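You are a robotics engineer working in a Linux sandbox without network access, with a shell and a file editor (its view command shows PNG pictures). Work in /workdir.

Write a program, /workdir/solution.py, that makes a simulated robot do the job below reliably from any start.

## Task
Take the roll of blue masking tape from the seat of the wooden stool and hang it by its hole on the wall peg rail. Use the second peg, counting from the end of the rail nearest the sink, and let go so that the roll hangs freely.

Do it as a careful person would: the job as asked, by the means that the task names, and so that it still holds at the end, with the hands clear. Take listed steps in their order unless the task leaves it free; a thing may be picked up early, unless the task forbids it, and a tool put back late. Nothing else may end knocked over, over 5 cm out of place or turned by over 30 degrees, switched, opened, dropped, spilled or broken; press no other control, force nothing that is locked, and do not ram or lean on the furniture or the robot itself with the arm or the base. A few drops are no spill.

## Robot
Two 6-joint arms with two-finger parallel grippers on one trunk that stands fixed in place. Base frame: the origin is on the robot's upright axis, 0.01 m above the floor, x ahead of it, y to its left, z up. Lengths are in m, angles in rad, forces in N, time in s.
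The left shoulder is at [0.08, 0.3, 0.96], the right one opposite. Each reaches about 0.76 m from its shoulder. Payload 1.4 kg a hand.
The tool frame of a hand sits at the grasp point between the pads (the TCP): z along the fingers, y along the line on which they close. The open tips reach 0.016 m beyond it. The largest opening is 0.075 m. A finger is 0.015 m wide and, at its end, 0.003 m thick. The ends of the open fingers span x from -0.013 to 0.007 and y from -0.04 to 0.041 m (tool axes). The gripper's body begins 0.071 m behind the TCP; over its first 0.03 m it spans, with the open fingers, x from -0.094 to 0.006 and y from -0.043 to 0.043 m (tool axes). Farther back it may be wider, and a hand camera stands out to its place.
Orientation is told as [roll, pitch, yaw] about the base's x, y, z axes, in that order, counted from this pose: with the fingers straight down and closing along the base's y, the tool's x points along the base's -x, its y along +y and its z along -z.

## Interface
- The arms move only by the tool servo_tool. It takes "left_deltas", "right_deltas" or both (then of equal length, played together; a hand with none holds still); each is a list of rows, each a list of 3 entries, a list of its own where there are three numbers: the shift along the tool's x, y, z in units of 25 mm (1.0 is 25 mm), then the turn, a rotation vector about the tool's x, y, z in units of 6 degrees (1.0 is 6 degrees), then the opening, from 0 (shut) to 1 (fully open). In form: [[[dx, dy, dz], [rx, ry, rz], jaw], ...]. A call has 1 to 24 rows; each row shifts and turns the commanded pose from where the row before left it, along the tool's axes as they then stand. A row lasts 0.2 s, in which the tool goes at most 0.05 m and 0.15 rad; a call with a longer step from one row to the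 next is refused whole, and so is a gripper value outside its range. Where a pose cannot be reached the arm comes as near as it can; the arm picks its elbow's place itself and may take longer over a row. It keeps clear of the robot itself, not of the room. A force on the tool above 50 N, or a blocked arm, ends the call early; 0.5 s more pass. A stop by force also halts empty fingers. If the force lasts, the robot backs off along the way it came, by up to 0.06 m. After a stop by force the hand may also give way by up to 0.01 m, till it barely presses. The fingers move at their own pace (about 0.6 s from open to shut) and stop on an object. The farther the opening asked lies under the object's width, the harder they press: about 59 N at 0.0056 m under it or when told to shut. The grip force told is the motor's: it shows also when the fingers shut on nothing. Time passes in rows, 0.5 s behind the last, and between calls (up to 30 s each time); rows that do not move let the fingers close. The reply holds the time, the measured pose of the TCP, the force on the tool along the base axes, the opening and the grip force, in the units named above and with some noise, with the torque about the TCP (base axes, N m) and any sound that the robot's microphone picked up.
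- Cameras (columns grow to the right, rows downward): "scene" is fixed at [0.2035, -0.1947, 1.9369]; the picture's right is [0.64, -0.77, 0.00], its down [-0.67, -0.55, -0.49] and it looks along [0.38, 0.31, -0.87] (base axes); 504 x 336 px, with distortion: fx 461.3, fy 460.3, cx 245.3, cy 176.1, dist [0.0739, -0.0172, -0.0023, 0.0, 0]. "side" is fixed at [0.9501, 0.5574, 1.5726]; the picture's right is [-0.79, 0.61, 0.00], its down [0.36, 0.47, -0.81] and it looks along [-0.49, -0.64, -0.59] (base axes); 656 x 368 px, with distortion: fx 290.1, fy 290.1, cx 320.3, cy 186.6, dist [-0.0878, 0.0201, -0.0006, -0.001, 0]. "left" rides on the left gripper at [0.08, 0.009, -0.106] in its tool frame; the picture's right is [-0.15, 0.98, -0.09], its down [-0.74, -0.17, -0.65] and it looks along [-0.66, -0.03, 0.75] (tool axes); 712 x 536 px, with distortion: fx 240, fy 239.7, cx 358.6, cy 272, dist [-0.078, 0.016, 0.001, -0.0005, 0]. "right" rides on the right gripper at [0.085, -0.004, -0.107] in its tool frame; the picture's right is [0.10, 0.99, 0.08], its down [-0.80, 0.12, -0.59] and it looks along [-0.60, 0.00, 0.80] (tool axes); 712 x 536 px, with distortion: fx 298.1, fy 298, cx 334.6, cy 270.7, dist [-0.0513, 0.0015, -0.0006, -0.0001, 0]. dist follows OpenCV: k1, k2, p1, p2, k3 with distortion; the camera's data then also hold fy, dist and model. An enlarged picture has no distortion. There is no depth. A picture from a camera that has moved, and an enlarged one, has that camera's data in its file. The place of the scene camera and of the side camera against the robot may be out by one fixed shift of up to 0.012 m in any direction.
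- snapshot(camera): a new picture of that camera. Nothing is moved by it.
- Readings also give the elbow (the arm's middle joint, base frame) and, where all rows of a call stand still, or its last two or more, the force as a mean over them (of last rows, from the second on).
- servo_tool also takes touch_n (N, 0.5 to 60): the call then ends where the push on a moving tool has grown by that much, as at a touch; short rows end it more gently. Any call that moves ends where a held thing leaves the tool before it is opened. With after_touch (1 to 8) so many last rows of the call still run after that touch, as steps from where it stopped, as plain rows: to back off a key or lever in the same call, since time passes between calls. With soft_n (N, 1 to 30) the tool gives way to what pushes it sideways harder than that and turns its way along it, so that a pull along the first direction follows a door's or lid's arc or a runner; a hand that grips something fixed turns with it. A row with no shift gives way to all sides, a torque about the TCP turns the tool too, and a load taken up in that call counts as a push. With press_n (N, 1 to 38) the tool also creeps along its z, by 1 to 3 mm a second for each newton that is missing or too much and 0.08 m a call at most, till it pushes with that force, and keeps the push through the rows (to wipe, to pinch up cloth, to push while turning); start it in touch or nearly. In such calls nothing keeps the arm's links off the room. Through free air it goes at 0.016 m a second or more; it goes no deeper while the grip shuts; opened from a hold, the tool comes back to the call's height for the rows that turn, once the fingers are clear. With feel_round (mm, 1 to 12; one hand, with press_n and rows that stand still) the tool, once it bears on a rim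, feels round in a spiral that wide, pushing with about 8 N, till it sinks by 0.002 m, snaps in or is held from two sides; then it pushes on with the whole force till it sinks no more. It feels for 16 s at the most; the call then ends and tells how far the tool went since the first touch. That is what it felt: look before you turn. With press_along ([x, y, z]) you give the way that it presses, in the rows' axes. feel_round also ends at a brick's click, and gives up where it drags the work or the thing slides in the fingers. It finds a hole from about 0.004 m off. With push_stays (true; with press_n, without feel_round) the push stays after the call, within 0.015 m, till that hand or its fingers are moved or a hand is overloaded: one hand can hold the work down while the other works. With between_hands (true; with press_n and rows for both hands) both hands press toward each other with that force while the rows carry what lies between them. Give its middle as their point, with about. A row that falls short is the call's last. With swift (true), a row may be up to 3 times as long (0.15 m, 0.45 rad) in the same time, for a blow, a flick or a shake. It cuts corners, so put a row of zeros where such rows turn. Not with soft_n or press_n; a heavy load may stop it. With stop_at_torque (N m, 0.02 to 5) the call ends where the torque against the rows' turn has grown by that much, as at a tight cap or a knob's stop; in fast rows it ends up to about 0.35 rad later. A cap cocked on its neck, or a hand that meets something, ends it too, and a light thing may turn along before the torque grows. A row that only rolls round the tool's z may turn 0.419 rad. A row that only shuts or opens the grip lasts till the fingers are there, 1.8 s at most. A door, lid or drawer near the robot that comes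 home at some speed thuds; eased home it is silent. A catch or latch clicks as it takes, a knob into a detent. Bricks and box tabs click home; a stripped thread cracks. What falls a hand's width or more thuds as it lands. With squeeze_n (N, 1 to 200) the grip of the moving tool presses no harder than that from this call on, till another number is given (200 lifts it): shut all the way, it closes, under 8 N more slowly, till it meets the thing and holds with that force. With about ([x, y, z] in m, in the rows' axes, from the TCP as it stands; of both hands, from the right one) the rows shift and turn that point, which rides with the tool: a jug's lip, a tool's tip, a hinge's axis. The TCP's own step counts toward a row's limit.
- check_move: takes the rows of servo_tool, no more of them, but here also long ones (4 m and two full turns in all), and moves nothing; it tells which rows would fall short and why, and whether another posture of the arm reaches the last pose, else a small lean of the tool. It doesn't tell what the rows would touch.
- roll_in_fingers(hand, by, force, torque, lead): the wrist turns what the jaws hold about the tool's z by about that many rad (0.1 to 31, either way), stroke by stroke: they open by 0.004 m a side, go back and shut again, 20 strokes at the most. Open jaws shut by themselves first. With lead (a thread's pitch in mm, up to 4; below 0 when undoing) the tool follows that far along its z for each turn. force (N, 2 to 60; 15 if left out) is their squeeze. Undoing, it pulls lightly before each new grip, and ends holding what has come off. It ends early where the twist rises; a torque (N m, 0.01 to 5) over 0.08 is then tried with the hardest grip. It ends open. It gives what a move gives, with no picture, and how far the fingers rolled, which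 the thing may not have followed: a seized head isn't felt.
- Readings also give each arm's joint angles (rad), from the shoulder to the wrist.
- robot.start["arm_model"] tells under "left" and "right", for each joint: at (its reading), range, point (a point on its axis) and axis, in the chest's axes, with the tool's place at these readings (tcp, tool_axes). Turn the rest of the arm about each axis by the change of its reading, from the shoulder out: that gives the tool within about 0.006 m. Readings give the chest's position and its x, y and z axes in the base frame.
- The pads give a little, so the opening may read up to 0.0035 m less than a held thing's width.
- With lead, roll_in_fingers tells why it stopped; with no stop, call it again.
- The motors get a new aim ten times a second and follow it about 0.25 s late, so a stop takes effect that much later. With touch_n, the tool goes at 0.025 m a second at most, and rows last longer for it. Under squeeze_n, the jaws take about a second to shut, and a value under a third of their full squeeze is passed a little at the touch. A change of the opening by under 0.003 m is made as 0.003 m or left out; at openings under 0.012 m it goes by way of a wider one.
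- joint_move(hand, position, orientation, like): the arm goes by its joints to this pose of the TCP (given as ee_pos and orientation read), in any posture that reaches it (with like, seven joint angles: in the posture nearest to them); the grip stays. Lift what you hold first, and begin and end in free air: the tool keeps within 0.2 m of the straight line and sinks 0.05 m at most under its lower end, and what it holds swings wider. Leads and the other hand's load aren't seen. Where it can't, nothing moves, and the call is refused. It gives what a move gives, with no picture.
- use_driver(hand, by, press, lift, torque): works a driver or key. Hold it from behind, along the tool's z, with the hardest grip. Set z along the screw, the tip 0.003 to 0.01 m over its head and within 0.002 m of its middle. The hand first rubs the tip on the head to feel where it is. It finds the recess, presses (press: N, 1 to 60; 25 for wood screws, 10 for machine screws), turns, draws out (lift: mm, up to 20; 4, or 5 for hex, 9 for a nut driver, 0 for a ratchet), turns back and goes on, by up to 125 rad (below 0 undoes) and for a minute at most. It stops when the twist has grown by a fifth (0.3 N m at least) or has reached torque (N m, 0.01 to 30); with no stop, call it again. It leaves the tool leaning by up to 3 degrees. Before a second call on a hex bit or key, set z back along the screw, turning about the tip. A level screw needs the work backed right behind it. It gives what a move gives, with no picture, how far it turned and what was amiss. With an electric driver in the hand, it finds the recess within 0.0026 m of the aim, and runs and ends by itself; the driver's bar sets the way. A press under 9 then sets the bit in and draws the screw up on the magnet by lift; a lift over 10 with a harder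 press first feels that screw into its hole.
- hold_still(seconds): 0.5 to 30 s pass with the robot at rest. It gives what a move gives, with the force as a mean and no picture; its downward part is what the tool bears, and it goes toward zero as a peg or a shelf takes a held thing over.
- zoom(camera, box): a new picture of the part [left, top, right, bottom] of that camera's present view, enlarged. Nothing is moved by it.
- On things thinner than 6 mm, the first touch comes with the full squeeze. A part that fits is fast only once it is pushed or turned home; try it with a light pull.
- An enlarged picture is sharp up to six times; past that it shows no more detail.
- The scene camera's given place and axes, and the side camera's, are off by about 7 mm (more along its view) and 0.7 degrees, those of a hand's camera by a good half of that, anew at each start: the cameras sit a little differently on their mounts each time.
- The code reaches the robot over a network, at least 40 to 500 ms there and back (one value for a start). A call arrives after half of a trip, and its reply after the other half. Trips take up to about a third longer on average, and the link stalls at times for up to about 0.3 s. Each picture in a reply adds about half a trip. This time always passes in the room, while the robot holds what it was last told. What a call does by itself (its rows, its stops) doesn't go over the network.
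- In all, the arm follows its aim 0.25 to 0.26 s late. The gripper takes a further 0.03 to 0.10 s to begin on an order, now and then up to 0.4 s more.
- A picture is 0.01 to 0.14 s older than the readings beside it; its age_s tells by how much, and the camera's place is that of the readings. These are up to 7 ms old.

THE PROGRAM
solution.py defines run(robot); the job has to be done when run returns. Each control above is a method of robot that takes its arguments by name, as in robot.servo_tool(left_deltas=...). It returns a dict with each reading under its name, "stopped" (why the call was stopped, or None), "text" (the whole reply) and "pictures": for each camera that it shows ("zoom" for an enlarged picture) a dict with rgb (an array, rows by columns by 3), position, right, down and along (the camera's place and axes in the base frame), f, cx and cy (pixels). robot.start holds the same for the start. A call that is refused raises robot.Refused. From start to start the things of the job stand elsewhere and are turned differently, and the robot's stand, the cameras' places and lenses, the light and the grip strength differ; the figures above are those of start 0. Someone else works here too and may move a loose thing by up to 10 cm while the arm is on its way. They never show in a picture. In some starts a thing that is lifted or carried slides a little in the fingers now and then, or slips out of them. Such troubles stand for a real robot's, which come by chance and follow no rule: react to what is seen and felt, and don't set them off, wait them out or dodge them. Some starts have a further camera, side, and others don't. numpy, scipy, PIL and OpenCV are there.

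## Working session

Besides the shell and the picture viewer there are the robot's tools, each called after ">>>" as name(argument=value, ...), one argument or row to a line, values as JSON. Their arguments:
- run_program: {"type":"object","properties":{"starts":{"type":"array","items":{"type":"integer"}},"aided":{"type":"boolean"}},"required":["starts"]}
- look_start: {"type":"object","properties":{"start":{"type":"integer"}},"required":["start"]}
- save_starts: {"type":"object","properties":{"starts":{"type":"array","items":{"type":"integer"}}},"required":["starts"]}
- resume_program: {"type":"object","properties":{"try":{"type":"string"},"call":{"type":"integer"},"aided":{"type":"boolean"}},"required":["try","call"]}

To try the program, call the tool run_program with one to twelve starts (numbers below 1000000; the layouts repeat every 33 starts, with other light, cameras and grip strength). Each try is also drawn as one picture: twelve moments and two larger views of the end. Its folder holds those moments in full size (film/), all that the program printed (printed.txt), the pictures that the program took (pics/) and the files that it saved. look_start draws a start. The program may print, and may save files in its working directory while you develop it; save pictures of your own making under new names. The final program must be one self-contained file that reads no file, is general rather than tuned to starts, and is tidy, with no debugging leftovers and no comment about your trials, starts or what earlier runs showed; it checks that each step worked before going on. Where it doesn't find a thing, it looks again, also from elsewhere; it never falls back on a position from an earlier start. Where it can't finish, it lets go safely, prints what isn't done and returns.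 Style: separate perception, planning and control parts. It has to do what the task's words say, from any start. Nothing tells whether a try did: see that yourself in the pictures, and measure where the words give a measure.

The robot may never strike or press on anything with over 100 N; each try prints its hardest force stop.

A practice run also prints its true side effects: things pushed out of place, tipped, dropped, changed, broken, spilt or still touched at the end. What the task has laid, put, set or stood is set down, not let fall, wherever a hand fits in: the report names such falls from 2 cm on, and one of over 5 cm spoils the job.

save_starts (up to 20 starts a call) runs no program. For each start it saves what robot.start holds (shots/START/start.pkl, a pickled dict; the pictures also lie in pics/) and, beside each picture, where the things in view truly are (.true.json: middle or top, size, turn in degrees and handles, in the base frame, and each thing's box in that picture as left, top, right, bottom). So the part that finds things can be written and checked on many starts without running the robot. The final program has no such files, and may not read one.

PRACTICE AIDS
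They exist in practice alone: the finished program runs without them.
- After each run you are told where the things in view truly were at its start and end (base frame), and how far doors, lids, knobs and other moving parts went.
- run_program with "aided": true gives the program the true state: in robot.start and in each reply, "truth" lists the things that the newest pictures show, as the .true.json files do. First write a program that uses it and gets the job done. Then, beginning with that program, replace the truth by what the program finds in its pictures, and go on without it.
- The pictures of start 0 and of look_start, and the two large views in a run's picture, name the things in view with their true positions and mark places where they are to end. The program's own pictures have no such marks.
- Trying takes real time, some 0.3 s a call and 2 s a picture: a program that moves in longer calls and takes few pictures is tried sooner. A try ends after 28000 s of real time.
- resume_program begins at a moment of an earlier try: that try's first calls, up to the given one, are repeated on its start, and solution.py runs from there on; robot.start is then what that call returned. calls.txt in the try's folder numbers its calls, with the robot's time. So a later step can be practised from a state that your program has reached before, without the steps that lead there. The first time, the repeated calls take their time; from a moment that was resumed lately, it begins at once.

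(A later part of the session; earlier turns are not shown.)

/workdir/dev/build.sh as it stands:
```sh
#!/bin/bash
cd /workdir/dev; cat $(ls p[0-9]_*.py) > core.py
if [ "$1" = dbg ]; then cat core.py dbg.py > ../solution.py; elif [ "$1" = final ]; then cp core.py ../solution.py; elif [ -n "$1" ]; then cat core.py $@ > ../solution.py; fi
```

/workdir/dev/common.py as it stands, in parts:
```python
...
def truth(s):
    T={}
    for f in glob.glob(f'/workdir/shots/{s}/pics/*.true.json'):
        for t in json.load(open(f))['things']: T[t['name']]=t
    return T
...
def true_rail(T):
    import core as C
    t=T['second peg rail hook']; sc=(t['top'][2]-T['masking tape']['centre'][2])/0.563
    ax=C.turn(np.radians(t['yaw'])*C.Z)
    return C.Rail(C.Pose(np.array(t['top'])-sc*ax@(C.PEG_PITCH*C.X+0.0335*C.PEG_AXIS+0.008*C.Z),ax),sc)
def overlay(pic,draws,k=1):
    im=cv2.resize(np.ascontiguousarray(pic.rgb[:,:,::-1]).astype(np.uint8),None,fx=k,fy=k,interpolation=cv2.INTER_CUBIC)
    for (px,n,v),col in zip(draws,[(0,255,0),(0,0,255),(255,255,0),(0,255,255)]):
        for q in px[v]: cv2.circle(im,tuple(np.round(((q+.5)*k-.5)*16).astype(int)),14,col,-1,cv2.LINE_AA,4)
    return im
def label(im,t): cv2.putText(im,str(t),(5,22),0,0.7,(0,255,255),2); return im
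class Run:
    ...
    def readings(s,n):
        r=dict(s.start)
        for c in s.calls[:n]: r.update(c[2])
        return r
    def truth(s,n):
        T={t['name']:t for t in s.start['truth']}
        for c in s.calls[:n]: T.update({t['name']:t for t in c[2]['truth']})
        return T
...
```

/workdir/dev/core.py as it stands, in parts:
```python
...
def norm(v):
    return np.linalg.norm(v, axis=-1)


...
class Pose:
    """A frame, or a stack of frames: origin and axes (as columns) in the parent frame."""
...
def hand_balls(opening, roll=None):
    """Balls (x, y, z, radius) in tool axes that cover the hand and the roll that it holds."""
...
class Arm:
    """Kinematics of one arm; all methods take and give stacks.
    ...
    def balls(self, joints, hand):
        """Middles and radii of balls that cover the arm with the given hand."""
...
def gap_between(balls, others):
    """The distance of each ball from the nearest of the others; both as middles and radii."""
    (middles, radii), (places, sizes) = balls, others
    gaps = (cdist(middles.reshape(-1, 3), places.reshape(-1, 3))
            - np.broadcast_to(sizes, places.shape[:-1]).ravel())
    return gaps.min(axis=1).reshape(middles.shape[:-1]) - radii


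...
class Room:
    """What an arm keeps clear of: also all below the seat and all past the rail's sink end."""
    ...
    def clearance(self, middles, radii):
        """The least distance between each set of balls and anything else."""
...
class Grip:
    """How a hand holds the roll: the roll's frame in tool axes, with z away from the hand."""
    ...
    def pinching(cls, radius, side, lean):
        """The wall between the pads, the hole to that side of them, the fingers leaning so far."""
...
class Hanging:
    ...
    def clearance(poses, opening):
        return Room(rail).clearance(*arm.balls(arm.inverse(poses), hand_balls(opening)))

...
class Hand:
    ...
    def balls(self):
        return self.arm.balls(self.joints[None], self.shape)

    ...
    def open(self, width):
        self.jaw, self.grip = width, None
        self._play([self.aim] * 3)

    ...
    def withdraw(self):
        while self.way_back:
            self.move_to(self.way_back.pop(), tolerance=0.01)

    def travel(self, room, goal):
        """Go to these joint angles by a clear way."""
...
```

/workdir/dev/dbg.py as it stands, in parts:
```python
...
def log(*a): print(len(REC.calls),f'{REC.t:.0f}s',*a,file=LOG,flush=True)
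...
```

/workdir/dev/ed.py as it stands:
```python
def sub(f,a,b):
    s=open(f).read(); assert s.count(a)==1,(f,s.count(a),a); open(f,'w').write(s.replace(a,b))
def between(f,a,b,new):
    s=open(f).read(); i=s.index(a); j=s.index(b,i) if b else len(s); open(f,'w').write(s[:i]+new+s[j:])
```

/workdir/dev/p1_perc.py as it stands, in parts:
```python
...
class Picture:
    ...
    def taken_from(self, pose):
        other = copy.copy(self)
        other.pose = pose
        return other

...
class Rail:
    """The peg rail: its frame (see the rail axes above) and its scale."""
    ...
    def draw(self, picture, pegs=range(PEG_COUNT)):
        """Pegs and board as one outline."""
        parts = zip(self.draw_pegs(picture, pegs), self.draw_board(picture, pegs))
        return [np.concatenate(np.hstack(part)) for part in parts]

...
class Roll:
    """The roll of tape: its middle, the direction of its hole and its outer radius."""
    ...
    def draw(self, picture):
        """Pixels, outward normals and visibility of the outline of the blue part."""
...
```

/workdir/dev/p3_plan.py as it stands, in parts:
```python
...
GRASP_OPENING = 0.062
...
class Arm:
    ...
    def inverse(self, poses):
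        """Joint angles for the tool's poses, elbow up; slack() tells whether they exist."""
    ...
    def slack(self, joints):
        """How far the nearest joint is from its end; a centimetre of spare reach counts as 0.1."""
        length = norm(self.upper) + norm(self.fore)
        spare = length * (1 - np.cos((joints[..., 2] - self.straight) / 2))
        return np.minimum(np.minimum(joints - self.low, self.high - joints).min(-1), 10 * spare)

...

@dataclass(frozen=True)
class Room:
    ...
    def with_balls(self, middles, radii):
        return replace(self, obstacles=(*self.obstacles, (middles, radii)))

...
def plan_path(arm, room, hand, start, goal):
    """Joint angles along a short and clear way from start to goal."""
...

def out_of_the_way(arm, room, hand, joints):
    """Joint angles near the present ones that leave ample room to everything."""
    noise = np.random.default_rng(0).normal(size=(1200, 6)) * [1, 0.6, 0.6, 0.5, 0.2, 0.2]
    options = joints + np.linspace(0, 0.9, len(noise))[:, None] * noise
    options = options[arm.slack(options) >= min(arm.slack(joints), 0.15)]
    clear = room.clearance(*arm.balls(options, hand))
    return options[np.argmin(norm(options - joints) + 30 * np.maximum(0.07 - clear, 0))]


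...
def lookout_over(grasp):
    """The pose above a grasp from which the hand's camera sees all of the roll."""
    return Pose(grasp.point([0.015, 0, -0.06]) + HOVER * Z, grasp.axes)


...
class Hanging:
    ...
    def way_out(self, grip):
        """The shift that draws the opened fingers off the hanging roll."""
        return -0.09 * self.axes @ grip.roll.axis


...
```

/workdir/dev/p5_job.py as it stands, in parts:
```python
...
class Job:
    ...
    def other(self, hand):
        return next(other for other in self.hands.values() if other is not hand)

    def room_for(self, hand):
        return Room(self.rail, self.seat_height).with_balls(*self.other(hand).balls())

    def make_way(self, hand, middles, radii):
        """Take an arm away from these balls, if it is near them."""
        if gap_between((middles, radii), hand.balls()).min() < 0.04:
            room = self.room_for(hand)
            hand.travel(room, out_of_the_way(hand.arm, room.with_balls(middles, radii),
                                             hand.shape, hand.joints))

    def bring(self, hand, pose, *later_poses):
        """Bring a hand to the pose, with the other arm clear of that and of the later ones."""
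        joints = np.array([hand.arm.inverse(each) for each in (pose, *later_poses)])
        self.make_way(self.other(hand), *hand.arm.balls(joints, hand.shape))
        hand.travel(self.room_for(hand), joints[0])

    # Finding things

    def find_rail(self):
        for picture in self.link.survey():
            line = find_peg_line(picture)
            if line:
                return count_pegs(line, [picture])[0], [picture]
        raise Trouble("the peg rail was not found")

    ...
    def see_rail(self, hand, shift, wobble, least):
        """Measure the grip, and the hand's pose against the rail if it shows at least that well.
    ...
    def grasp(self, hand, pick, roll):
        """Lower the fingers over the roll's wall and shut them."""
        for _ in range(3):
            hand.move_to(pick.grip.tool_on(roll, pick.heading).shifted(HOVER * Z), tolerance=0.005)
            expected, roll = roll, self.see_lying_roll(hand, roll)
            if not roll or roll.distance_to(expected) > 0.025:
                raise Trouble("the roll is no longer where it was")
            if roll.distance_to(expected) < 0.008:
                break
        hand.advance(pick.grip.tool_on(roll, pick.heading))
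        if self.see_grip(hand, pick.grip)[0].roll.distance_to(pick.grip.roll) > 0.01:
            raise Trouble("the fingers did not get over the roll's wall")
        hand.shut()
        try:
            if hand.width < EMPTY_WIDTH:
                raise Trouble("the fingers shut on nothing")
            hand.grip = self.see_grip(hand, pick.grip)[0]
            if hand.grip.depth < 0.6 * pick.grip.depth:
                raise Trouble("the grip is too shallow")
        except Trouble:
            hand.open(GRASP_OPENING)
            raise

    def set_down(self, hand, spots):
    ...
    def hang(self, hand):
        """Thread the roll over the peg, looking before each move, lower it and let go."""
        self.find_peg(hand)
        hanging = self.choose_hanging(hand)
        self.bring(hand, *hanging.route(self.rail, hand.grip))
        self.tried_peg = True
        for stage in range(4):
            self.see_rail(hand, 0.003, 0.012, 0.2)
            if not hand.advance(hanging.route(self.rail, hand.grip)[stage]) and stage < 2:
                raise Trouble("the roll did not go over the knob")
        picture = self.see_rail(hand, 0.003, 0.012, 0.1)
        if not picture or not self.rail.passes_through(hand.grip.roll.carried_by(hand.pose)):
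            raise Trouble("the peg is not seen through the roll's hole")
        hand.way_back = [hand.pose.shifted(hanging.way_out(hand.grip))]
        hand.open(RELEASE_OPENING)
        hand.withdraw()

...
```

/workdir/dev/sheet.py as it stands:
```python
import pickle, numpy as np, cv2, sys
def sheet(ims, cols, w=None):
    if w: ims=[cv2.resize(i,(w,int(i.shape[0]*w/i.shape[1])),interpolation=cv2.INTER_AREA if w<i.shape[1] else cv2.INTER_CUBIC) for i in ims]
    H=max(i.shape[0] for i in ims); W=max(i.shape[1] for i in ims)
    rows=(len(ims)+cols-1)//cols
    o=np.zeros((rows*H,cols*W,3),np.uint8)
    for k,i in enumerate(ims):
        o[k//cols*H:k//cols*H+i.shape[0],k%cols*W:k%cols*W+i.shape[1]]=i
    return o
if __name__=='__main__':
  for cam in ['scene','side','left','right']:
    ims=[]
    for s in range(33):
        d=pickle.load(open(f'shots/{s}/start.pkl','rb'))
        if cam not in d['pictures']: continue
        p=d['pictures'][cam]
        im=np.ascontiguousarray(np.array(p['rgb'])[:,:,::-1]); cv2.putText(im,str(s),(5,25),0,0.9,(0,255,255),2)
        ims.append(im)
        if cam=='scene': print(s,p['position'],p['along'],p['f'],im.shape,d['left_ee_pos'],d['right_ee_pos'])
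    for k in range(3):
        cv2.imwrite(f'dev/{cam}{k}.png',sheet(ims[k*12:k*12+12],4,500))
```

```bash
cd /workdir && for s in 0 1 21 12; do echo == $s; cat runs/010_start$s/log.txt | cut -c1-170 | head -42; done
```

```text
== 0
1 0s count margin 0.76 shift 240
1 0s rail err [4 2 2] 0.5 0.993
3 0s search err [ -7 -10  10] seat [-5 -8]
3 0s PLAN left lean 8.0 side 1.0 cost 0.18 spot None
4 12s travel left [-0.01 -0.01  0.   -0.   -0.01  0.01] clear [57]
5 12s lying (array([-1, -8, -1]), array([ 0.8, -4.3]), 'vs expected', array([  6,   2, -11]))
8 15s lying (array([ 1, -6, -1]), array([ 0.9, -3.7]), 'vs expected', array([2, 2, 0]))
12 20s advance True [4 0 0] [-1.5 -0.4  4.2] slack 0.47
13 20s   grip change [1 4 0] [0.5 0.4] depth 21 match 0.84 w 0.0622
15 22s   grip change [-3 -2  1] [ 0.3 -1.9] depth 21 match 0.84 w 0.0186
19 25s hanging d [32] into [ 0.  1. -0.] y 0.99 slack 0.39 clear [15]
20 30s travel left [0.   0.01 0.01 0.03 0.01 0.  ] clear [77]
21 30s   grip change [1 0 0] [4.5 2.4] depth 20 match 0.81 w 0.0179
21 30s   locate sup 0.86 step [ 3 -1 -8] [-3.4  2.2 -1. ] ev [-0.16  0.39  0.27  0.12  0.07  0.    0.    0.  ]
21 30s   see_rail True est [ -97 -243  -76] RELERR [-4  3  0] armerr [ 0 -2  0] [-3.4  2.2 -1. ]
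21 30s count margin 1.29 shift 0
21 30s hanging d [32] into [ 0.  1. -0.] y 0.99 slack 0.31 clear [14]
22 34s travel left [-0.01 -0.01  0.02  0.01 -0.01 -0.  ] clear [33]
23 34s   locate sup 0.33 step [0 2 0] [ 0.1 -0.2  0.3] ev [0.   0.17 0.09 0.06 0.   0.   0.   0.  ]
23 34s   see_rail True est [  -3 -121   -8] RELERR [-3  4  2] armerr [ 1 -1 -1] [-3.4  2.  -0.6]
25 38s advance True [-1  0  0] [1.3 0.2 0.7] slack 0.32
26 38s   locate sup 0.36 step [-1  1 -1] [ 0.1 -0.1 -0. ] ev [0.   0.2  0.11 0.06 0.   0.   0.   0.  ]
26 38s   see_rail True est [  -2 -120    0] RELERR [-3  2  1] armerr [ 0  0 -2] [-3.3  2.  -0.7]
28 43s advance True [ 0  0 -1] [-5.8  3.2 -3. ] slack 0.32
29 43s   locate sup 0.34 step [-2  1 -1] [ 0.  -0.3 -0.2] ev [0.   0.07 0.25 0.02 0.   0.   0.   0.  ]
29 43s   see_rail True est [  0 -72   1] RELERR [0 0 1] armerr [-2  1 -3] [-3.2  1.7 -0.8]
30 47s advance True [-1  0  1] [-7.5  6.  -4.4] slack 0.32
31 47s   locate sup 0.29 step [0 1 0] [-0. -0.  0.] ev [0.   0.01 0.26 0.02 0.   0.   0.   0.  ]
31 47s   see_rail True est [ -4 -36 -11] RELERR [-1 -2  1] armerr [-2  2 -3] [-3.3  1.6 -0.8]
32 50s advance True [-1 -1 -1] [-3.2  1.7 -0.7] slack 0.32
33 50s   locate sup 0.32 step [ 0 -1  1] [ 0.  -0.3  0.1] ev [0.   0.04 0.25 0.03 0.   0.   0.   0.  ]
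33 50s   see_rail True est [ -1 -29 -22] RELERR [ 0 -1  2] armerr [-2  1 -3] [-3.2  1.4 -0.7]
34 54s open 0.05
37 59s HANGS True [  0 -12 -29]
== 1
1 0s count margin 0.4 shift 133
1 0s rail err [-5 11 -5] 0.5 0.999
3 0s search err [ 4 -5  4] seat [567   0]
3 0s PLAN right lean -32.0 side -1.0 cost 2.57 spot None
4 11s travel right [-0.   -0.01  0.01  0.    0.   -0.  ] clear [57]
5 11s lying (array([ -7, -10, -10]), array([-4.6,  0.5]), 'vs expected', array([-11,  -4, -14]))
7 13s lying (array([-5, -7, -6]), array([-4.6,  0.2]), 'vs expected', array([2, 2, 4]))
10 17s advance True [-1 -1  1] [9.5 7.5 2.4] slack 0.19
11 17s   grip change [ 0 -2 -1] [ 0.8 -0.5] depth 24 match 0.89 w 0.0619
13 19s   grip change [-3  1 -2] [ 0.3 -0.8] depth 24 match 0.88 w 0.0198
17 22s hanging d [44] into [-0.24  0.96  0.12] y -0.98 slack 0.25 clear [21]
19 30s travel right [0.01 0.02 0.   0.02 0.01 0.01] clear [77]
20 30s   locate sup 1.43 step [-13  -8   5] [-3.4 -2.1 -0.2] ev [-0.18  0.59  0.51  0.33  0.    0.    0.    0.  ]
20 30s   see_rail True est [ 102 -240  -35] RELERR [ 3 -3 -1] armerr [-13  -6  -5] [-3.4 -2.1 -0.2]
20 30s count margin 0.82 shift 0
20 30s hanging d [44] into [-0.24  0.94  0.24] y -0.97 slack 0.19 clear [25]
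21 34s travel right [ 0.   -0.    0.01  0.03  0.01  0.01] clear [29]
22 34s   locate sup 0.22 step [ 0 -1  2] [ 0.1 -0.3 -0.1] ev [-0.03 -0.07  0.22  0.    0.    0.    0.    0.  ]
22 34s   see_rail True est [   7 -120  -19] RELERR [ 9  0 -4] armerr [-13  -7  -3] [-3.3 -2.4 -0.3]
25 39s advance True [-1 -1  0] [5.8 3.2 2.7] slack 0.37
26 39s   locate sup 0.2 step [0 1 1] [-0.  -0.2  0.1] ev [-0.03 -0.06  0.2   0.    0.    0.    0.    0.  ]
26 39s   see_rail False est [   9 -122  -11] RELERR [ 9  1 -4] armerr [-13  -7  -3] [-3.3 -2.4 -0.3]
28 45s advance True [ 1  1 -1] [-11.9  -3.6  -9.5] slack 0.25
29 45s   locate sup 0.06 step [-2  1  1] [-0.  -0.2  0.2] ev [ 0.   -0.02  0.06 -0.01  0.    0.    0.    0.  ]
29 45s   see_rail False est [ -1 -74   3] RELERR [10  1 -5] armerr [-13  -7  -3] [-3.3 -2.4 -0.3]
31 50s advance True [-1  0  0] [ 0.9  0.4 -0.4] slack 0.19
32 50s   locate sup 0.13 step [-1  1  0] [-0.  -0.1  0.2] ev [ 0.    0.    0.13 -0.    0.    0.    0.    0.  ]
32 50s   see_rail False est [ -4 -48  -6] RELERR [10  1 -4] armerr [-13  -7  -3] [-3.3 -2.4 -0.3]
36 56s advance True [0 0 3] [5.2 1.5 2.4] slack 0.28
37 56s   locate sup 0.17 step [ 0  0 -1] [-0.1  0.  -0. ] ev [ 0.   -0.01  0.17 -0.    0.    0.    0.    0.  ]
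37 56s   see_rail True est [ -2 -39 -25] RELERR [11  0 -5] armerr [-13  -7  -4] [-3.4 -2.3 -0.3]
38 59s open 0.05
41 64s HANGS True [  0 -14 -31]
== 21
1 0s count margin 0.3 shift 394
1 0s rail err [22  0  5] 0.2 1.003
3 0s search err [-28 -17  10] seat [-26  -9]
3 0s PLAN left lean -24.0 side 1.0 cost 1.94 spot None
4 12s travel left [-0.   -0.01  0.01  0.01 -0.01 -0.  ] clear [63]
5 12s lying (array([ 3,  0, -4]), array([0.5, 1.1]), 'vs expected', array([ 31,  17, -14]))
5 12s PLAN left lean -24.0 side 1.0 cost 1.94 spot None
6 19s travel left [ 0.   -0.01 -0.    0.    0.01  0.01] clear [58]
7 19s lying (array([ 0, -3, -4]), array([-0.7, -1.7]), 'vs expected', array([-3, -3,  0]))
10 23s lying (array([ 1, -5, -3]), array([-0.6, -2.1]), 'vs expected', array([ 1, -2,  2]))
11 27s advance True [1 2 0] [0.8 1.2 3.1] slack 0.57
12 27s   grip change [2 2 0] [1.1 0.7] depth 23 match 0.89 w 0.0621
14 30s   grip change [-4  0 -3] [0.  3.2] depth 24 match 0.84 w 0.0189
18 34s hanging d [44] into [-0.12  0.96  0.24] y 0.88 slack 0.18 clear [22]
19 42s travel left [-0.    0.01 -0.    0.02 -0.    0.  ] clear [78]
20 42s   locate sup 1.86 step [-23 -14   1] [-1.8 -1.1 -1. ] ev [-0.15  0.46  0.56  0.45  0.31  0.09  0.    0.  ]
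20 42s   see_rail True est [ -38 -275  -50] RELERR [-5 -5 -2] armerr [-24 -11   1] [-1.8 -1.1 -1. ]
20 42s count margin 0.83 shift 0
20 42s hanging d [52] into [-0.12  0.96  0.24] y 0.81 slack 0.13 clear [24]
21 47s travel left [ 0.   -0.01  0.01  0.01  0.    0.01] clear [33]
22 47s   locate sup 0.75 step [-1 -2 -2] [ 0.6  0.1 -0.3] ev [0.   0.02 0.25 0.12 0.12 0.12 0.12 0.  ]
22 47s   see_rail True est [  16 -119  -18] RELERR [-2 -8 -2] armerr [-25 -12  -1] [-1.2 -0.9 -1.3]
23 51s advance True [1 0 1] [-4.4  1.4 -1.1] slack 0.71
24 51s   locate sup 0.8 step [0 0 0] [-0.1  0.  -0.1] ev [0.   0.02 0.3  0.12 0.12 0.12 0.12 0.04]
24 51s   see_rail True est [  12 -121   -9] RELERR [-2 -8 -1] armerr [-25 -13  -1] [-1.3 -0.9 -1.4]
28 61s advance True [ 3 -3  0] [ 7.2 -4.   3.1] slack 0.28
29 61s   locate sup 0.61 step [ 3 -1  0] [0.2 0.1 0.5] ev [0.   0.04 0.25 0.16 0.12 0.04 0.   0.  ]
29 61s   see_rail True est [  5 -74   3] RELERR [-2 -5  0] armerr [-23 -15   0] [-1.1 -0.8 -0.9]
32 68s advance True [ 1  1 -1] [ 4.1 -2.   1.8] slack 0.15
33 68s   locate sup 0.43 step [1 0 0] [ 0.1 -0.2  0.4] ev [0.   0.04 0.28 0.11 0.   0.   0.   0.  ]
33 68s   see_rail True est [  9 -54  -1] RELERR [-1 -5  0] armerr [-22 -15   0] [-1.1 -1.  -0.6]
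37 76s advance True [ 0 -1 -2] [-9.9  6.7 -4.8] slack 0.17
38 76s   locate sup 0.2 step [-1  0  0] [ 0.2 -0.3  0.1] ev [ 0.    0.04  0.12  0.04 -0.03  0.    0.    0.  ]
38 76s   see_rail True est [  0 -48 -19] RELERR [-2 -5 -1] armerr [-23 -16  -1] [-0.9 -1.2 -0.5]
39 81s open 0.05
43 89s HANGS True [  1 -23 -30]
== 12
1 0s count margin 0.48 shift 0
1 0s rail err [-6 15 -3] -0.3 1.004
3 0s search err [11 -7 -1] seat [18 -5]
3 0s PLAN left lean 14.3 side -1.0 cost 3.79 spot [0.495 0.014 0.789]
4 11s travel left [-0.01 -0.01  0.01 -0.01  0.01 -0.01] clear [67]
5 11s lying (array([ 2, -5,  3]), array([2.4, 1.3]), 'vs expected', array([-8,  2,  4]))
8 15s lying (array([ 2, -3,  2]), array([2.3, 0.7]), 'vs expected', array([-1,  2, -1]))
12 22s advance True [2 1 0] [-3.3  0.9  3. ] slack 0.4
13 22s   grip change [-3 -2  1] [ 1.1 -0.7] depth 22 match 0.77 w 0.0621
15 24s   grip change [-4  2  2] [1.1 0.3] depth 22 match 0.79 w 0.0231
19 31s travel left [-0.01 -0.01  0.02 -0.01  0.01 -0.  ] clear [40]
23 37s advance True [-2  1 -1] [-0.5  0.   1.6] slack 0.34
24 38s open 0.062
28 41s search err [11 -8 -4] seat [18 -5]
28 41s PLAN right lean 24.0 side 1.0 cost 1.77 spot None
29 48s travel left [ 0.   -0.01  0.04 -0.01 -0.   -0.01] clear [69]
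30 51s travel right [-0.01 -0.02  0.02 -0.    0.01 -0.01] clear [56]
31 51s lying (array([-2,  2,  1]), array([-0.7, -0.3]), 'vs expected', array([-13,  10,   6]))
34 55s lying (array([ 5,  2, -7]), array([-0.1, -1.7]), 'vs expected', array([78, -2, -8]))
34 55s TROUBLE in fetch the roll is no longer where it was
34 55s HANGS False [ -65 -202 -580]
36 55s search err [12 -8 -3] seat [18 -5]
36 55s PLAN right lean -32.0 side -1.0 cost 2.79 spot None
38 67s travel right [-0.   -0.01 -0.    0.01 -0.01  0.  ] clear [35]
39 67s lying (array([ 0,  7, -3]), array([-0. ,  1.5]), 'vs expected', array([-12,  14,  -1]))
41 70s lying (array([-2,  5, -3]), array([-0.6,  1.7]), 'vs expected', array([-1, -2,  0]))
45 76s advance True [-1 -1 -1] [-6.3 -3.4  2.4] slack 0.36
46 76s   grip change [ 4 -4  0] [ 0.7 -0.7] depth 23 match 0.91 w 0.0619
48 79s   grip change [-4  1 -3] [-0.4 -2.4] depth 24 match 0.87 w 0.0177
52 83s hanging d [44] into [-0.24  0.94  0.24] y -0.97 slack 0.3 clear [23]
52 83s TROUBLE in travel the right arm has no clear way
52 83s TROUBLE in hang the right arm has no clear way
52 83s HANGS False [ -73 -210 -537]
53 83s hanging d [44] into [-0.24  0.94  0.24] y -0.97 slack 0.3 clear [23]
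53 83s TROUBLE in travel the right arm has no clear way
53 83s TROUBLE in hang the right arm has no clear way
53 83s HANGS False [ -73 -210 -537]
54 83s hanging d [44] into [-0.24  0.94  0.24] y -0.97 slack 0.3 clear [23]
54 83s TROUBLE in travel the right arm has no clear way
54 83s TROUBLE in hang the right arm has no clear way
54 83s HANGS False [ -73 -210 -537]
55 83s hanging d [44] into [-0.24  0.94  0.24] y -0.97 slack 0.3 clear [23]
```

```bash
cd /workdir/dev && cat >> common.py <<'E'
def loc_marks(r):
    import core as C
    for m in r.d['marks']:
        if m[0]=='loc':
            pic=r.pic(m[1]).taken_from(C.Pose(*m[2])); pic.sight_range=cv2.imdecode(m[8],-1)/np.float32(1000)
            g=[x for x in r.d['marks'] if x[0]=='grip' and x[1]==m[1]][0]
            yield m[1],pic,C.Pose(*m[3]),C.Rail(C.Pose(*m[4]),m[5]),m[6],m[7],C.Roll(*g[3:])
E
cat > v_reg.py <<'E'
from common import *; from core import *; import sys
ims=[]
for a in sys.argv[1:]:
    name,*ns=a.split(':'); r=Run(name)
    for n,pic,P,rail,sh,wo,roll in loc_marks(r):
        if ns and str(n) not in ns[0].split(','): continue
        p2=pic.taken_from(P); pic.rgb=255*(pic.rgb/255)**0.7
        ims.append(label(overlay(pic,[rail.draw(p2),roll.draw(pic)]),f'{name} {n}'))
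cv2.imwrite('a.png',sheet(ims,3,660))
E
python v_reg.py 010_start1:20,22,29,32,37 010_start0:21,23,29,33
```

```text
(no output)
```

View /workdir/dev/a.png

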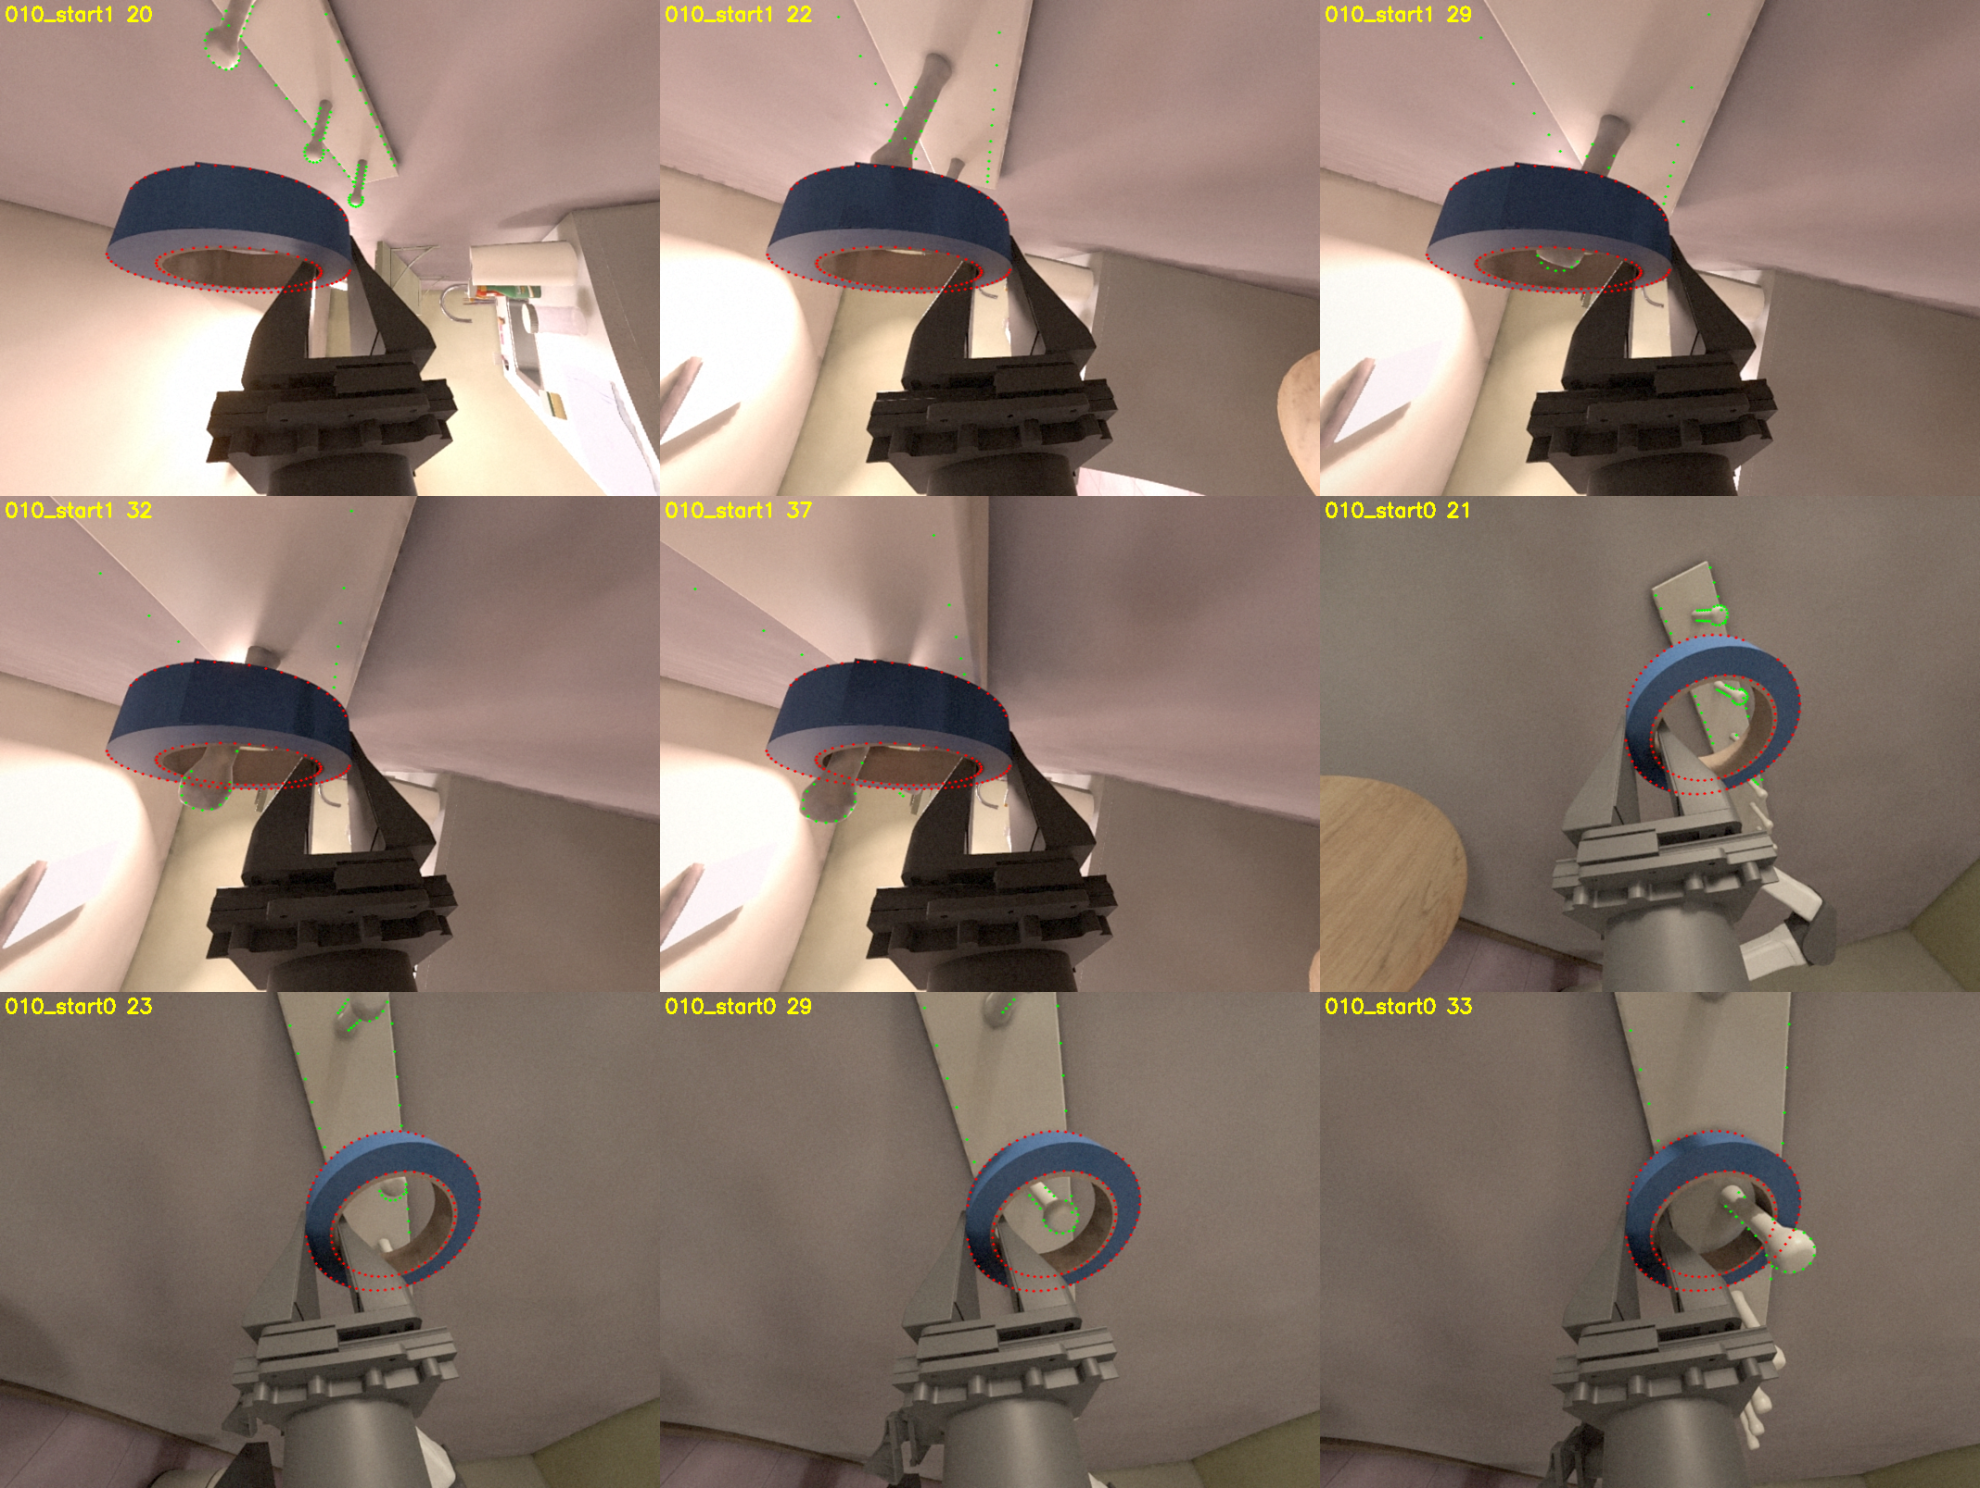

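```bash
cd /workdir/dev && python - <<'E'
from common import *; from core import *
r=Run('010_start12'); rail=true_rail(r.truth(0)); R=r.readings(52)
A={s:Arm(r.start,s) for s in('left','right')}; q={s:np.array(R[s+'_joint angles'])[A[s].real_joints] for s in A}
print(q,R['left_ee_pos'],R['right_ee_pos'])
B={s:A[s].balls(q[s][None],hand_balls(0.02,Grip.pinching(.059,-1,-.56).roll if s=='right' else None)) for s in A}
print(gap_between(B['left'],B['right']).min(),Room(rail,.79).clearance(*B['right']))
E
```

```text
{'left': array([0.232, 0.534, 1.038, 0.915, 1.363, 1.864]), 'right': array([ 0.604,  1.042,  0.831,  0.75 ,  1.326, -0.386])} [0.5764, 0.1006, 1.0737] [0.5265, 0.051, 0.8502]
0.019933815212682025 [0.0372]
```

View /workdir/runs/010_start12/film.png

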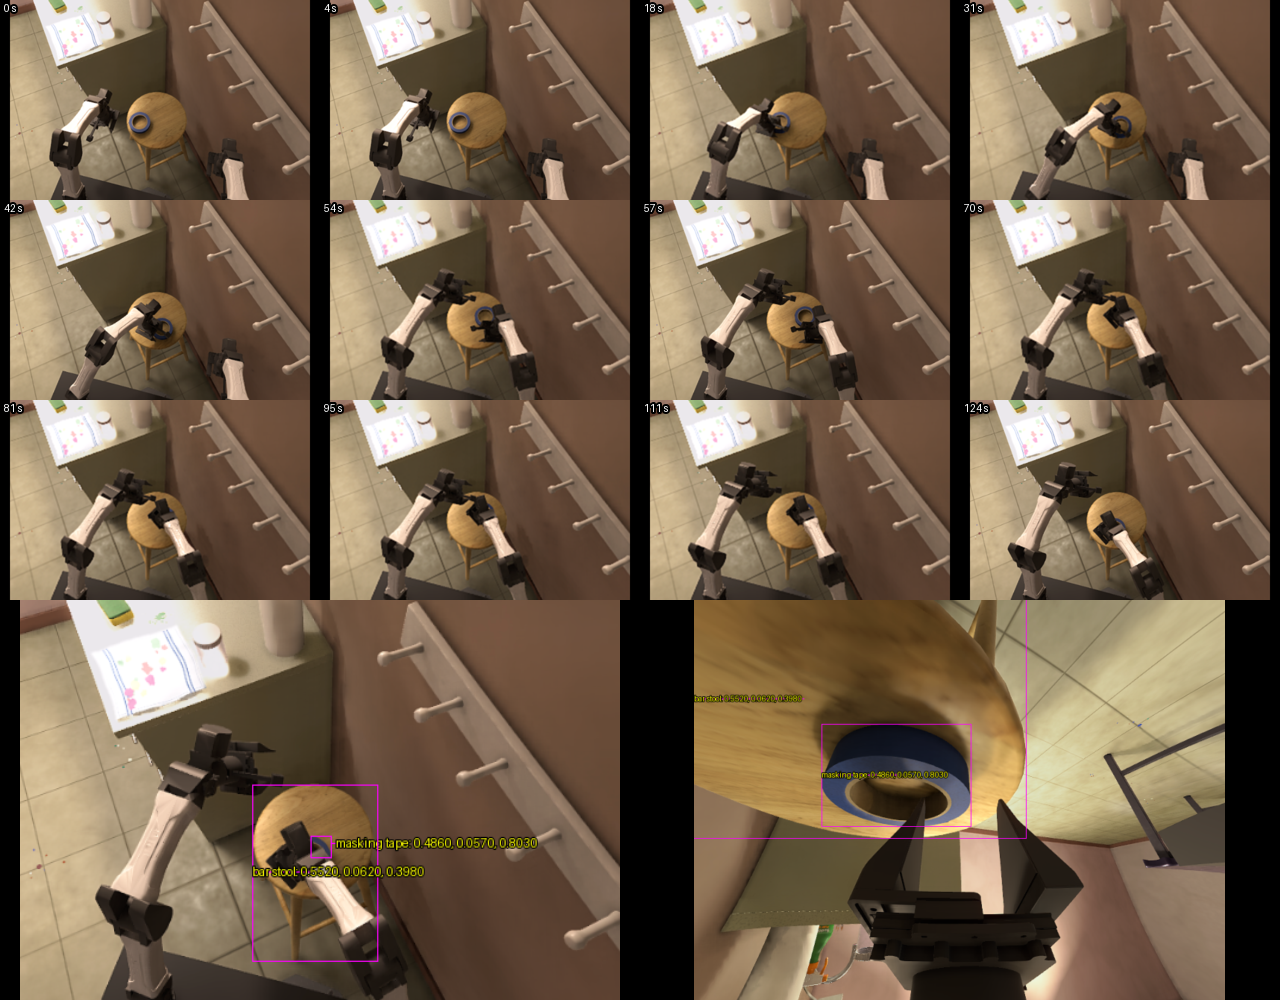

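```bash
cd /workdir/dev && python - <<'E'
from ed import *
f='p5_job.py'
between(f,'    def make_way(','    # Finding things','''    def make_way(self, hand, middles, radii):
        """Draw an arm back from these balls, if it is near them."""
        if gap_between((middles, radii), hand.balls()).min() < 0.05:
            room = self.room_for(hand)
            hand.travel(room, out_of_the_way(hand.arm, room.with_balls(middles, radii), hand.shape))

    def bring(self, hand, *poses):
        """Bring a hand to the first pose, with the other arm clear of its way and of all poses."""
        arm = hand.arm
        goals = [arm.inverse(pose) for pose in poses]
        way = plan_path(arm, Room(self.rail, self.seat_height), hand.shape, hand.joints, goals[0])
        self.make_way(self.other(hand), *arm.balls(np.vstack([way, goals]), hand.shape))
        hand.travel(self.room_for(hand), goals[0])

''')
sub(f,'''        hand.open(GRASP_OPENING)
        hand.withdraw()
''','''        hand.way_back.insert(0, lookout_over(place))
        hand.open(GRASP_OPENING)
        hand.withdraw()
''')
sub(f,'''        for stage in range(4):
            self.see_rail(hand, 0.003, 0.012, 0.2)
''','''        for stage in range(4):
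            self.see_rail(hand, 0.004, 0.025, 0.2)
''')
between('p3_plan.py','def out_of_the_way(','@dataclass','''def out_of_the_way(arm, room, hand):
    """Joint angles near those that the arm began with, with ample room to everything."""
    noise = np.random.default_rng(0).normal(size=(1200, 6)) * [1, 0.6, 0.6, 0.5, 0.2, 0.2]
    options = arm.at + np.linspace(0, 0.9, len(noise))[:, None] * noise
    options = options[arm.slack(options) >= min(arm.slack(arm.at), 0.15)]
    clear = room.clearance(*arm.balls(options, hand))
    return options[np.argmin(norm(options - arm.at) + 30 * np.maximum(0.07 - clear, 0))]


''')
sub('p3_plan.py','-0.09 * self.axes','-0.1 * self.axes')
E
./build.sh dbg; cat > summ.sh <<'E'
#!/bin/bash
# summ.sh RUN : short summary of logs
for d in $(ls -dv /workdir/runs/$1_start*); do echo "== $(basename $d)"; grep -E "PLAN|TROUBLE|STOP|TEXT|hanging|HANGS T|advance False" $d/log.txt | cut -c1-150 | uniq -f2; grep "grip change" $d/log.txt | sed -E 's/ +/ /g; s/grip change//; s/match//' | cut -d' ' -f1,3- | tr '\n' '|'; echo; grep see_rail $d/log.txt | sed -E 's/.*see_rail (.).*RELERR (\[[^]]*\])?.*/\1\2/; s/ +/ /g' | tr '\n' ' '; grep "locate sup" $d/log.txt | awk '{printf "%s ",$5}'; echo; done
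E
chmod +x summ.sh
```

```text
(no output)
```

>>> run_program(
  starts=[12,2,3,5,7,8,16,17,22,24,25,31],
  aided=true,
)

```text
start 12: the program ran to its end; ended at 121 s after 67 calls; force stops 0; side effects: none; picture: runs/011_start12/film.png
truly, at the start (base frame, m): masking tape middle [0.502, 0.147, 0.803], turned -163.0 degrees; second peg rail hook top [0.624, -0.155, 1.396], turned -141.0 degrees; bar stool middle [0.552, 0.062, 0.398], turned 128.0 degrees
truly, at the end (base frame, m): masking tape middle [0.618, -0.149, 1.354], turned 63.0 degrees; second peg rail hook top [0.624, -0.155, 1.396], turned -141.0 degrees; bar stool middle [0.552, 0.062, 0.398], turned 128.0 degrees
The roll hangs on the second peg.

start 2: the program ran to its end; ended at 78 s after 46 calls; force stops 0; side effects: none; picture: runs/011_start2/film.png
truly, at the start (base frame, m): masking tape middle [0.515, 0.16, 0.764], turned -106.0 degrees; second peg rail hook top [0.604, 0.011, 1.341], turned -130.0 degrees; bar stool middle [0.503, 0.19, 0.37], turned 137.0 degrees
truly, at the end (base frame, m): masking tape middle [0.619, -0.004, 1.297], turned -134.0 degrees; second peg rail hook top [0.604, 0.011, 1.341], turned -130.0 degrees
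The roll hangs on the second peg.

start 3: the program ran to its end; ended at 66 s after 34 calls; force stops 0; side effects: none; picture: runs/011_start3/film.png
truly, at the start (base frame, m): masking tape middle [0.422, 0.176, 0.762], turned 131.0 degrees; second peg rail hook top [0.616, -0.015, 1.337], turned -129.0 degrees; bar stool middle [0.503, 0.162, 0.37], turned 141.0 degrees
truly, at the end (base frame, m): masking tape middle [0.63, -0.027, 1.294], turned 58.0 degrees; second peg rail hook top [0.616, -0.015, 1.337], turned -129.0 degrees
The roll hangs on the second peg.

start 5: the program ran to its end; ended at 77 s after 47 calls; force stops 0; side effects: none; picture: runs/011_start5/film.png
truly, at the start (base frame, m): masking tape middle [0.57, 0.093, 0.698], turned -108.0 degrees; second peg rail hook top [0.684, -0.061, 1.224], turned -135.0 degrees
truly, at the end (base frame, m): masking tape middle [0.691, -0.068, 1.185], turned -129.0 degrees; second peg rail hook top [0.684, -0.061, 1.224], turned -135.0 degrees
A step failed: the roll is no longer where it was.
The roll hangs on the second peg.

start 7: the program ran to its end; ended at 85 s after 54 calls; force stops 0; side effects: none; picture: runs/011_start7/film.png
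truly, at the start (base frame, m): masking tape middle [0.471, 0.508, 0.809], turned 132.0 degrees; second peg rail hook top [0.625, 0.387, 1.41], turned -90.0 degrees; bar stool middle [0.405, 0.471, 0.399], turned 175.0 degrees; cotton rag middle [0.174, 1.076, 0.98], its own corners [[0.039, 1.206, 0.98], [0.042, 0.95, 0.98], [0.3, 0.951, 0.98], [0.298, 1.206, 0.98]], 100% lying open; storage jar middle [0.357, 1.032, 1.033], turned -59.0 degrees
truly, at the end (base frame, m): masking tape middle [0.645, 0.387, 1.365], turned 89.0 degrees; second peg rail hook top [0.625, 0.387, 1.41], turned -90.0 degrees
A step failed: the roll did not go over the knob.
The roll hangs on the second peg.

start 8: the program ran to its end; ended at 66 s after 36 calls; force stops 0; side effects: none; picture: runs/011_start8/film.png
truly, at the start (base frame, m): masking tape middle [0.588, 0.079, 0.704], turned 9.0 degrees; second peg rail hook top [0.629, -0.007, 1.232], turned -133.0 degrees; bar stool middle [0.549, 0.146, 0.344], turned 137.0 degrees
truly, at the end (base frame, m): masking tape middle [0.642, -0.02, 1.192], turned 47.0 degrees; second peg rail hook top [0.629, -0.007, 1.232], turned -133.0 degrees
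The roll hangs on the second peg.

start 16: the program ran to its end; ended at 74 s after 40 calls; force stops 0; side effects: none; picture: runs/011_start16/film.png
truly, at the start (base frame, m): masking tape middle [0.586, -0.091, 0.803], turned -22.0 degrees; second peg rail hook top [0.661, -0.341, 1.403], turned -136.0 degrees; bar stool middle [0.551, -0.133, 0.394], turned 134.0 degrees
truly, at the end (base frame, m): masking tape middle [0.676, -0.357, 1.357], turned 39.0 degrees; second peg rail hook top [0.661, -0.341, 1.403], turned -136.0 degrees
The roll hangs on the second peg.

start 17: the program ran to its end; ended at 74 s after 52 calls; force stops 0; side effects: none; picture: runs/011_start17/film.png
truly, at the start (base frame, m): masking tape middle [0.6, 0.242, 0.772], turned -78.0 degrees; second peg rail hook top [0.668, -0.003, 1.356], turned -131.0 degrees; bar stool middle [0.577, 0.159, 0.374], turned 141.0 degrees
truly, at the end (base frame, m): masking tape middle [0.684, -0.017, 1.312], turned -133.0 degrees; second peg rail hook top [0.668, -0.003, 1.356], turned -131.0 degrees
A step failed: the roll is no longer where it was.
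The roll hangs on the second peg.

start 22: the program ran to its end; ended at 63 s after 41 calls; force stops 0; side effects: none; picture: runs/011_start22/film.png
truly, at the start (base frame, m): masking tape middle [0.545, -0.237, 0.815], turned -56.0 degrees; second peg rail hook top [0.661, -0.528, 1.419], turned -141.0 degrees; bar stool middle [0.579, -0.31, 0.402], turned 130.0 degrees
truly, at the end (base frame, m): masking tape middle [0.663, -0.531, 1.375], turned -148.0 degrees; second peg rail hook top [0.661, -0.528, 1.419], turned -141.0 degrees
The roll hangs on the second peg.

start 24: the program ran to its end; ended at 58 s after 40 calls; force stops 0; side effects: none; picture: runs/011_start24/film.png
truly, at the start (base frame, m): masking tape middle [0.582, -0.223, 0.809], turned -17.0 degrees; second peg rail hook top [0.542, -0.529, 1.415], turned -179.0 degrees; bar stool middle [0.605, -0.318, 0.395], turned 92.0 degrees
truly, at the end (base frame, m): masking tape middle [0.543, -0.535, 1.37], turned -7.0 degrees; second peg rail hook top [0.542, -0.529, 1.415], turned -179.0 degrees
The roll hangs on the second peg.

start 25: the program ran to its end; ended at 66 s after 41 calls; force stops 0; side effects: none; picture: runs/011_start25/film.png
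truly, at the start (base frame, m): masking tape middle [0.576, 0.126, 0.784], turned -19.0 degrees; second peg rail hook top [0.651, -0.049, 1.365], turned -134.0 degrees; bar stool middle [0.558, 0.139, 0.388], turned 134.0 degrees
truly, at the end (base frame, m): masking tape middle [0.661, -0.059, 1.321], turned -4.0 degrees; second peg rail hook top [0.651, -0.049, 1.365], turned -134.0 degrees
The roll hangs on the second peg.

start 31: the program ran to its end; ended at 72 s after 38 calls; force stops 0; side effects: none; picture: runs/011_start31/film.png
truly, at the start (base frame, m): masking tape middle [0.2, -0.688, 0.81], turned 36.0 degrees; second peg rail hook top [0.004, -0.708, 1.413], turned 131.0 degrees
truly, at the end (base frame, m): masking tape middle [0.004, -0.707, 1.37], turned -32.0 degrees; second peg rail hook top [0.004, -0.708, 1.413], turned 131.0 degrees
The roll hangs on the second peg.
```

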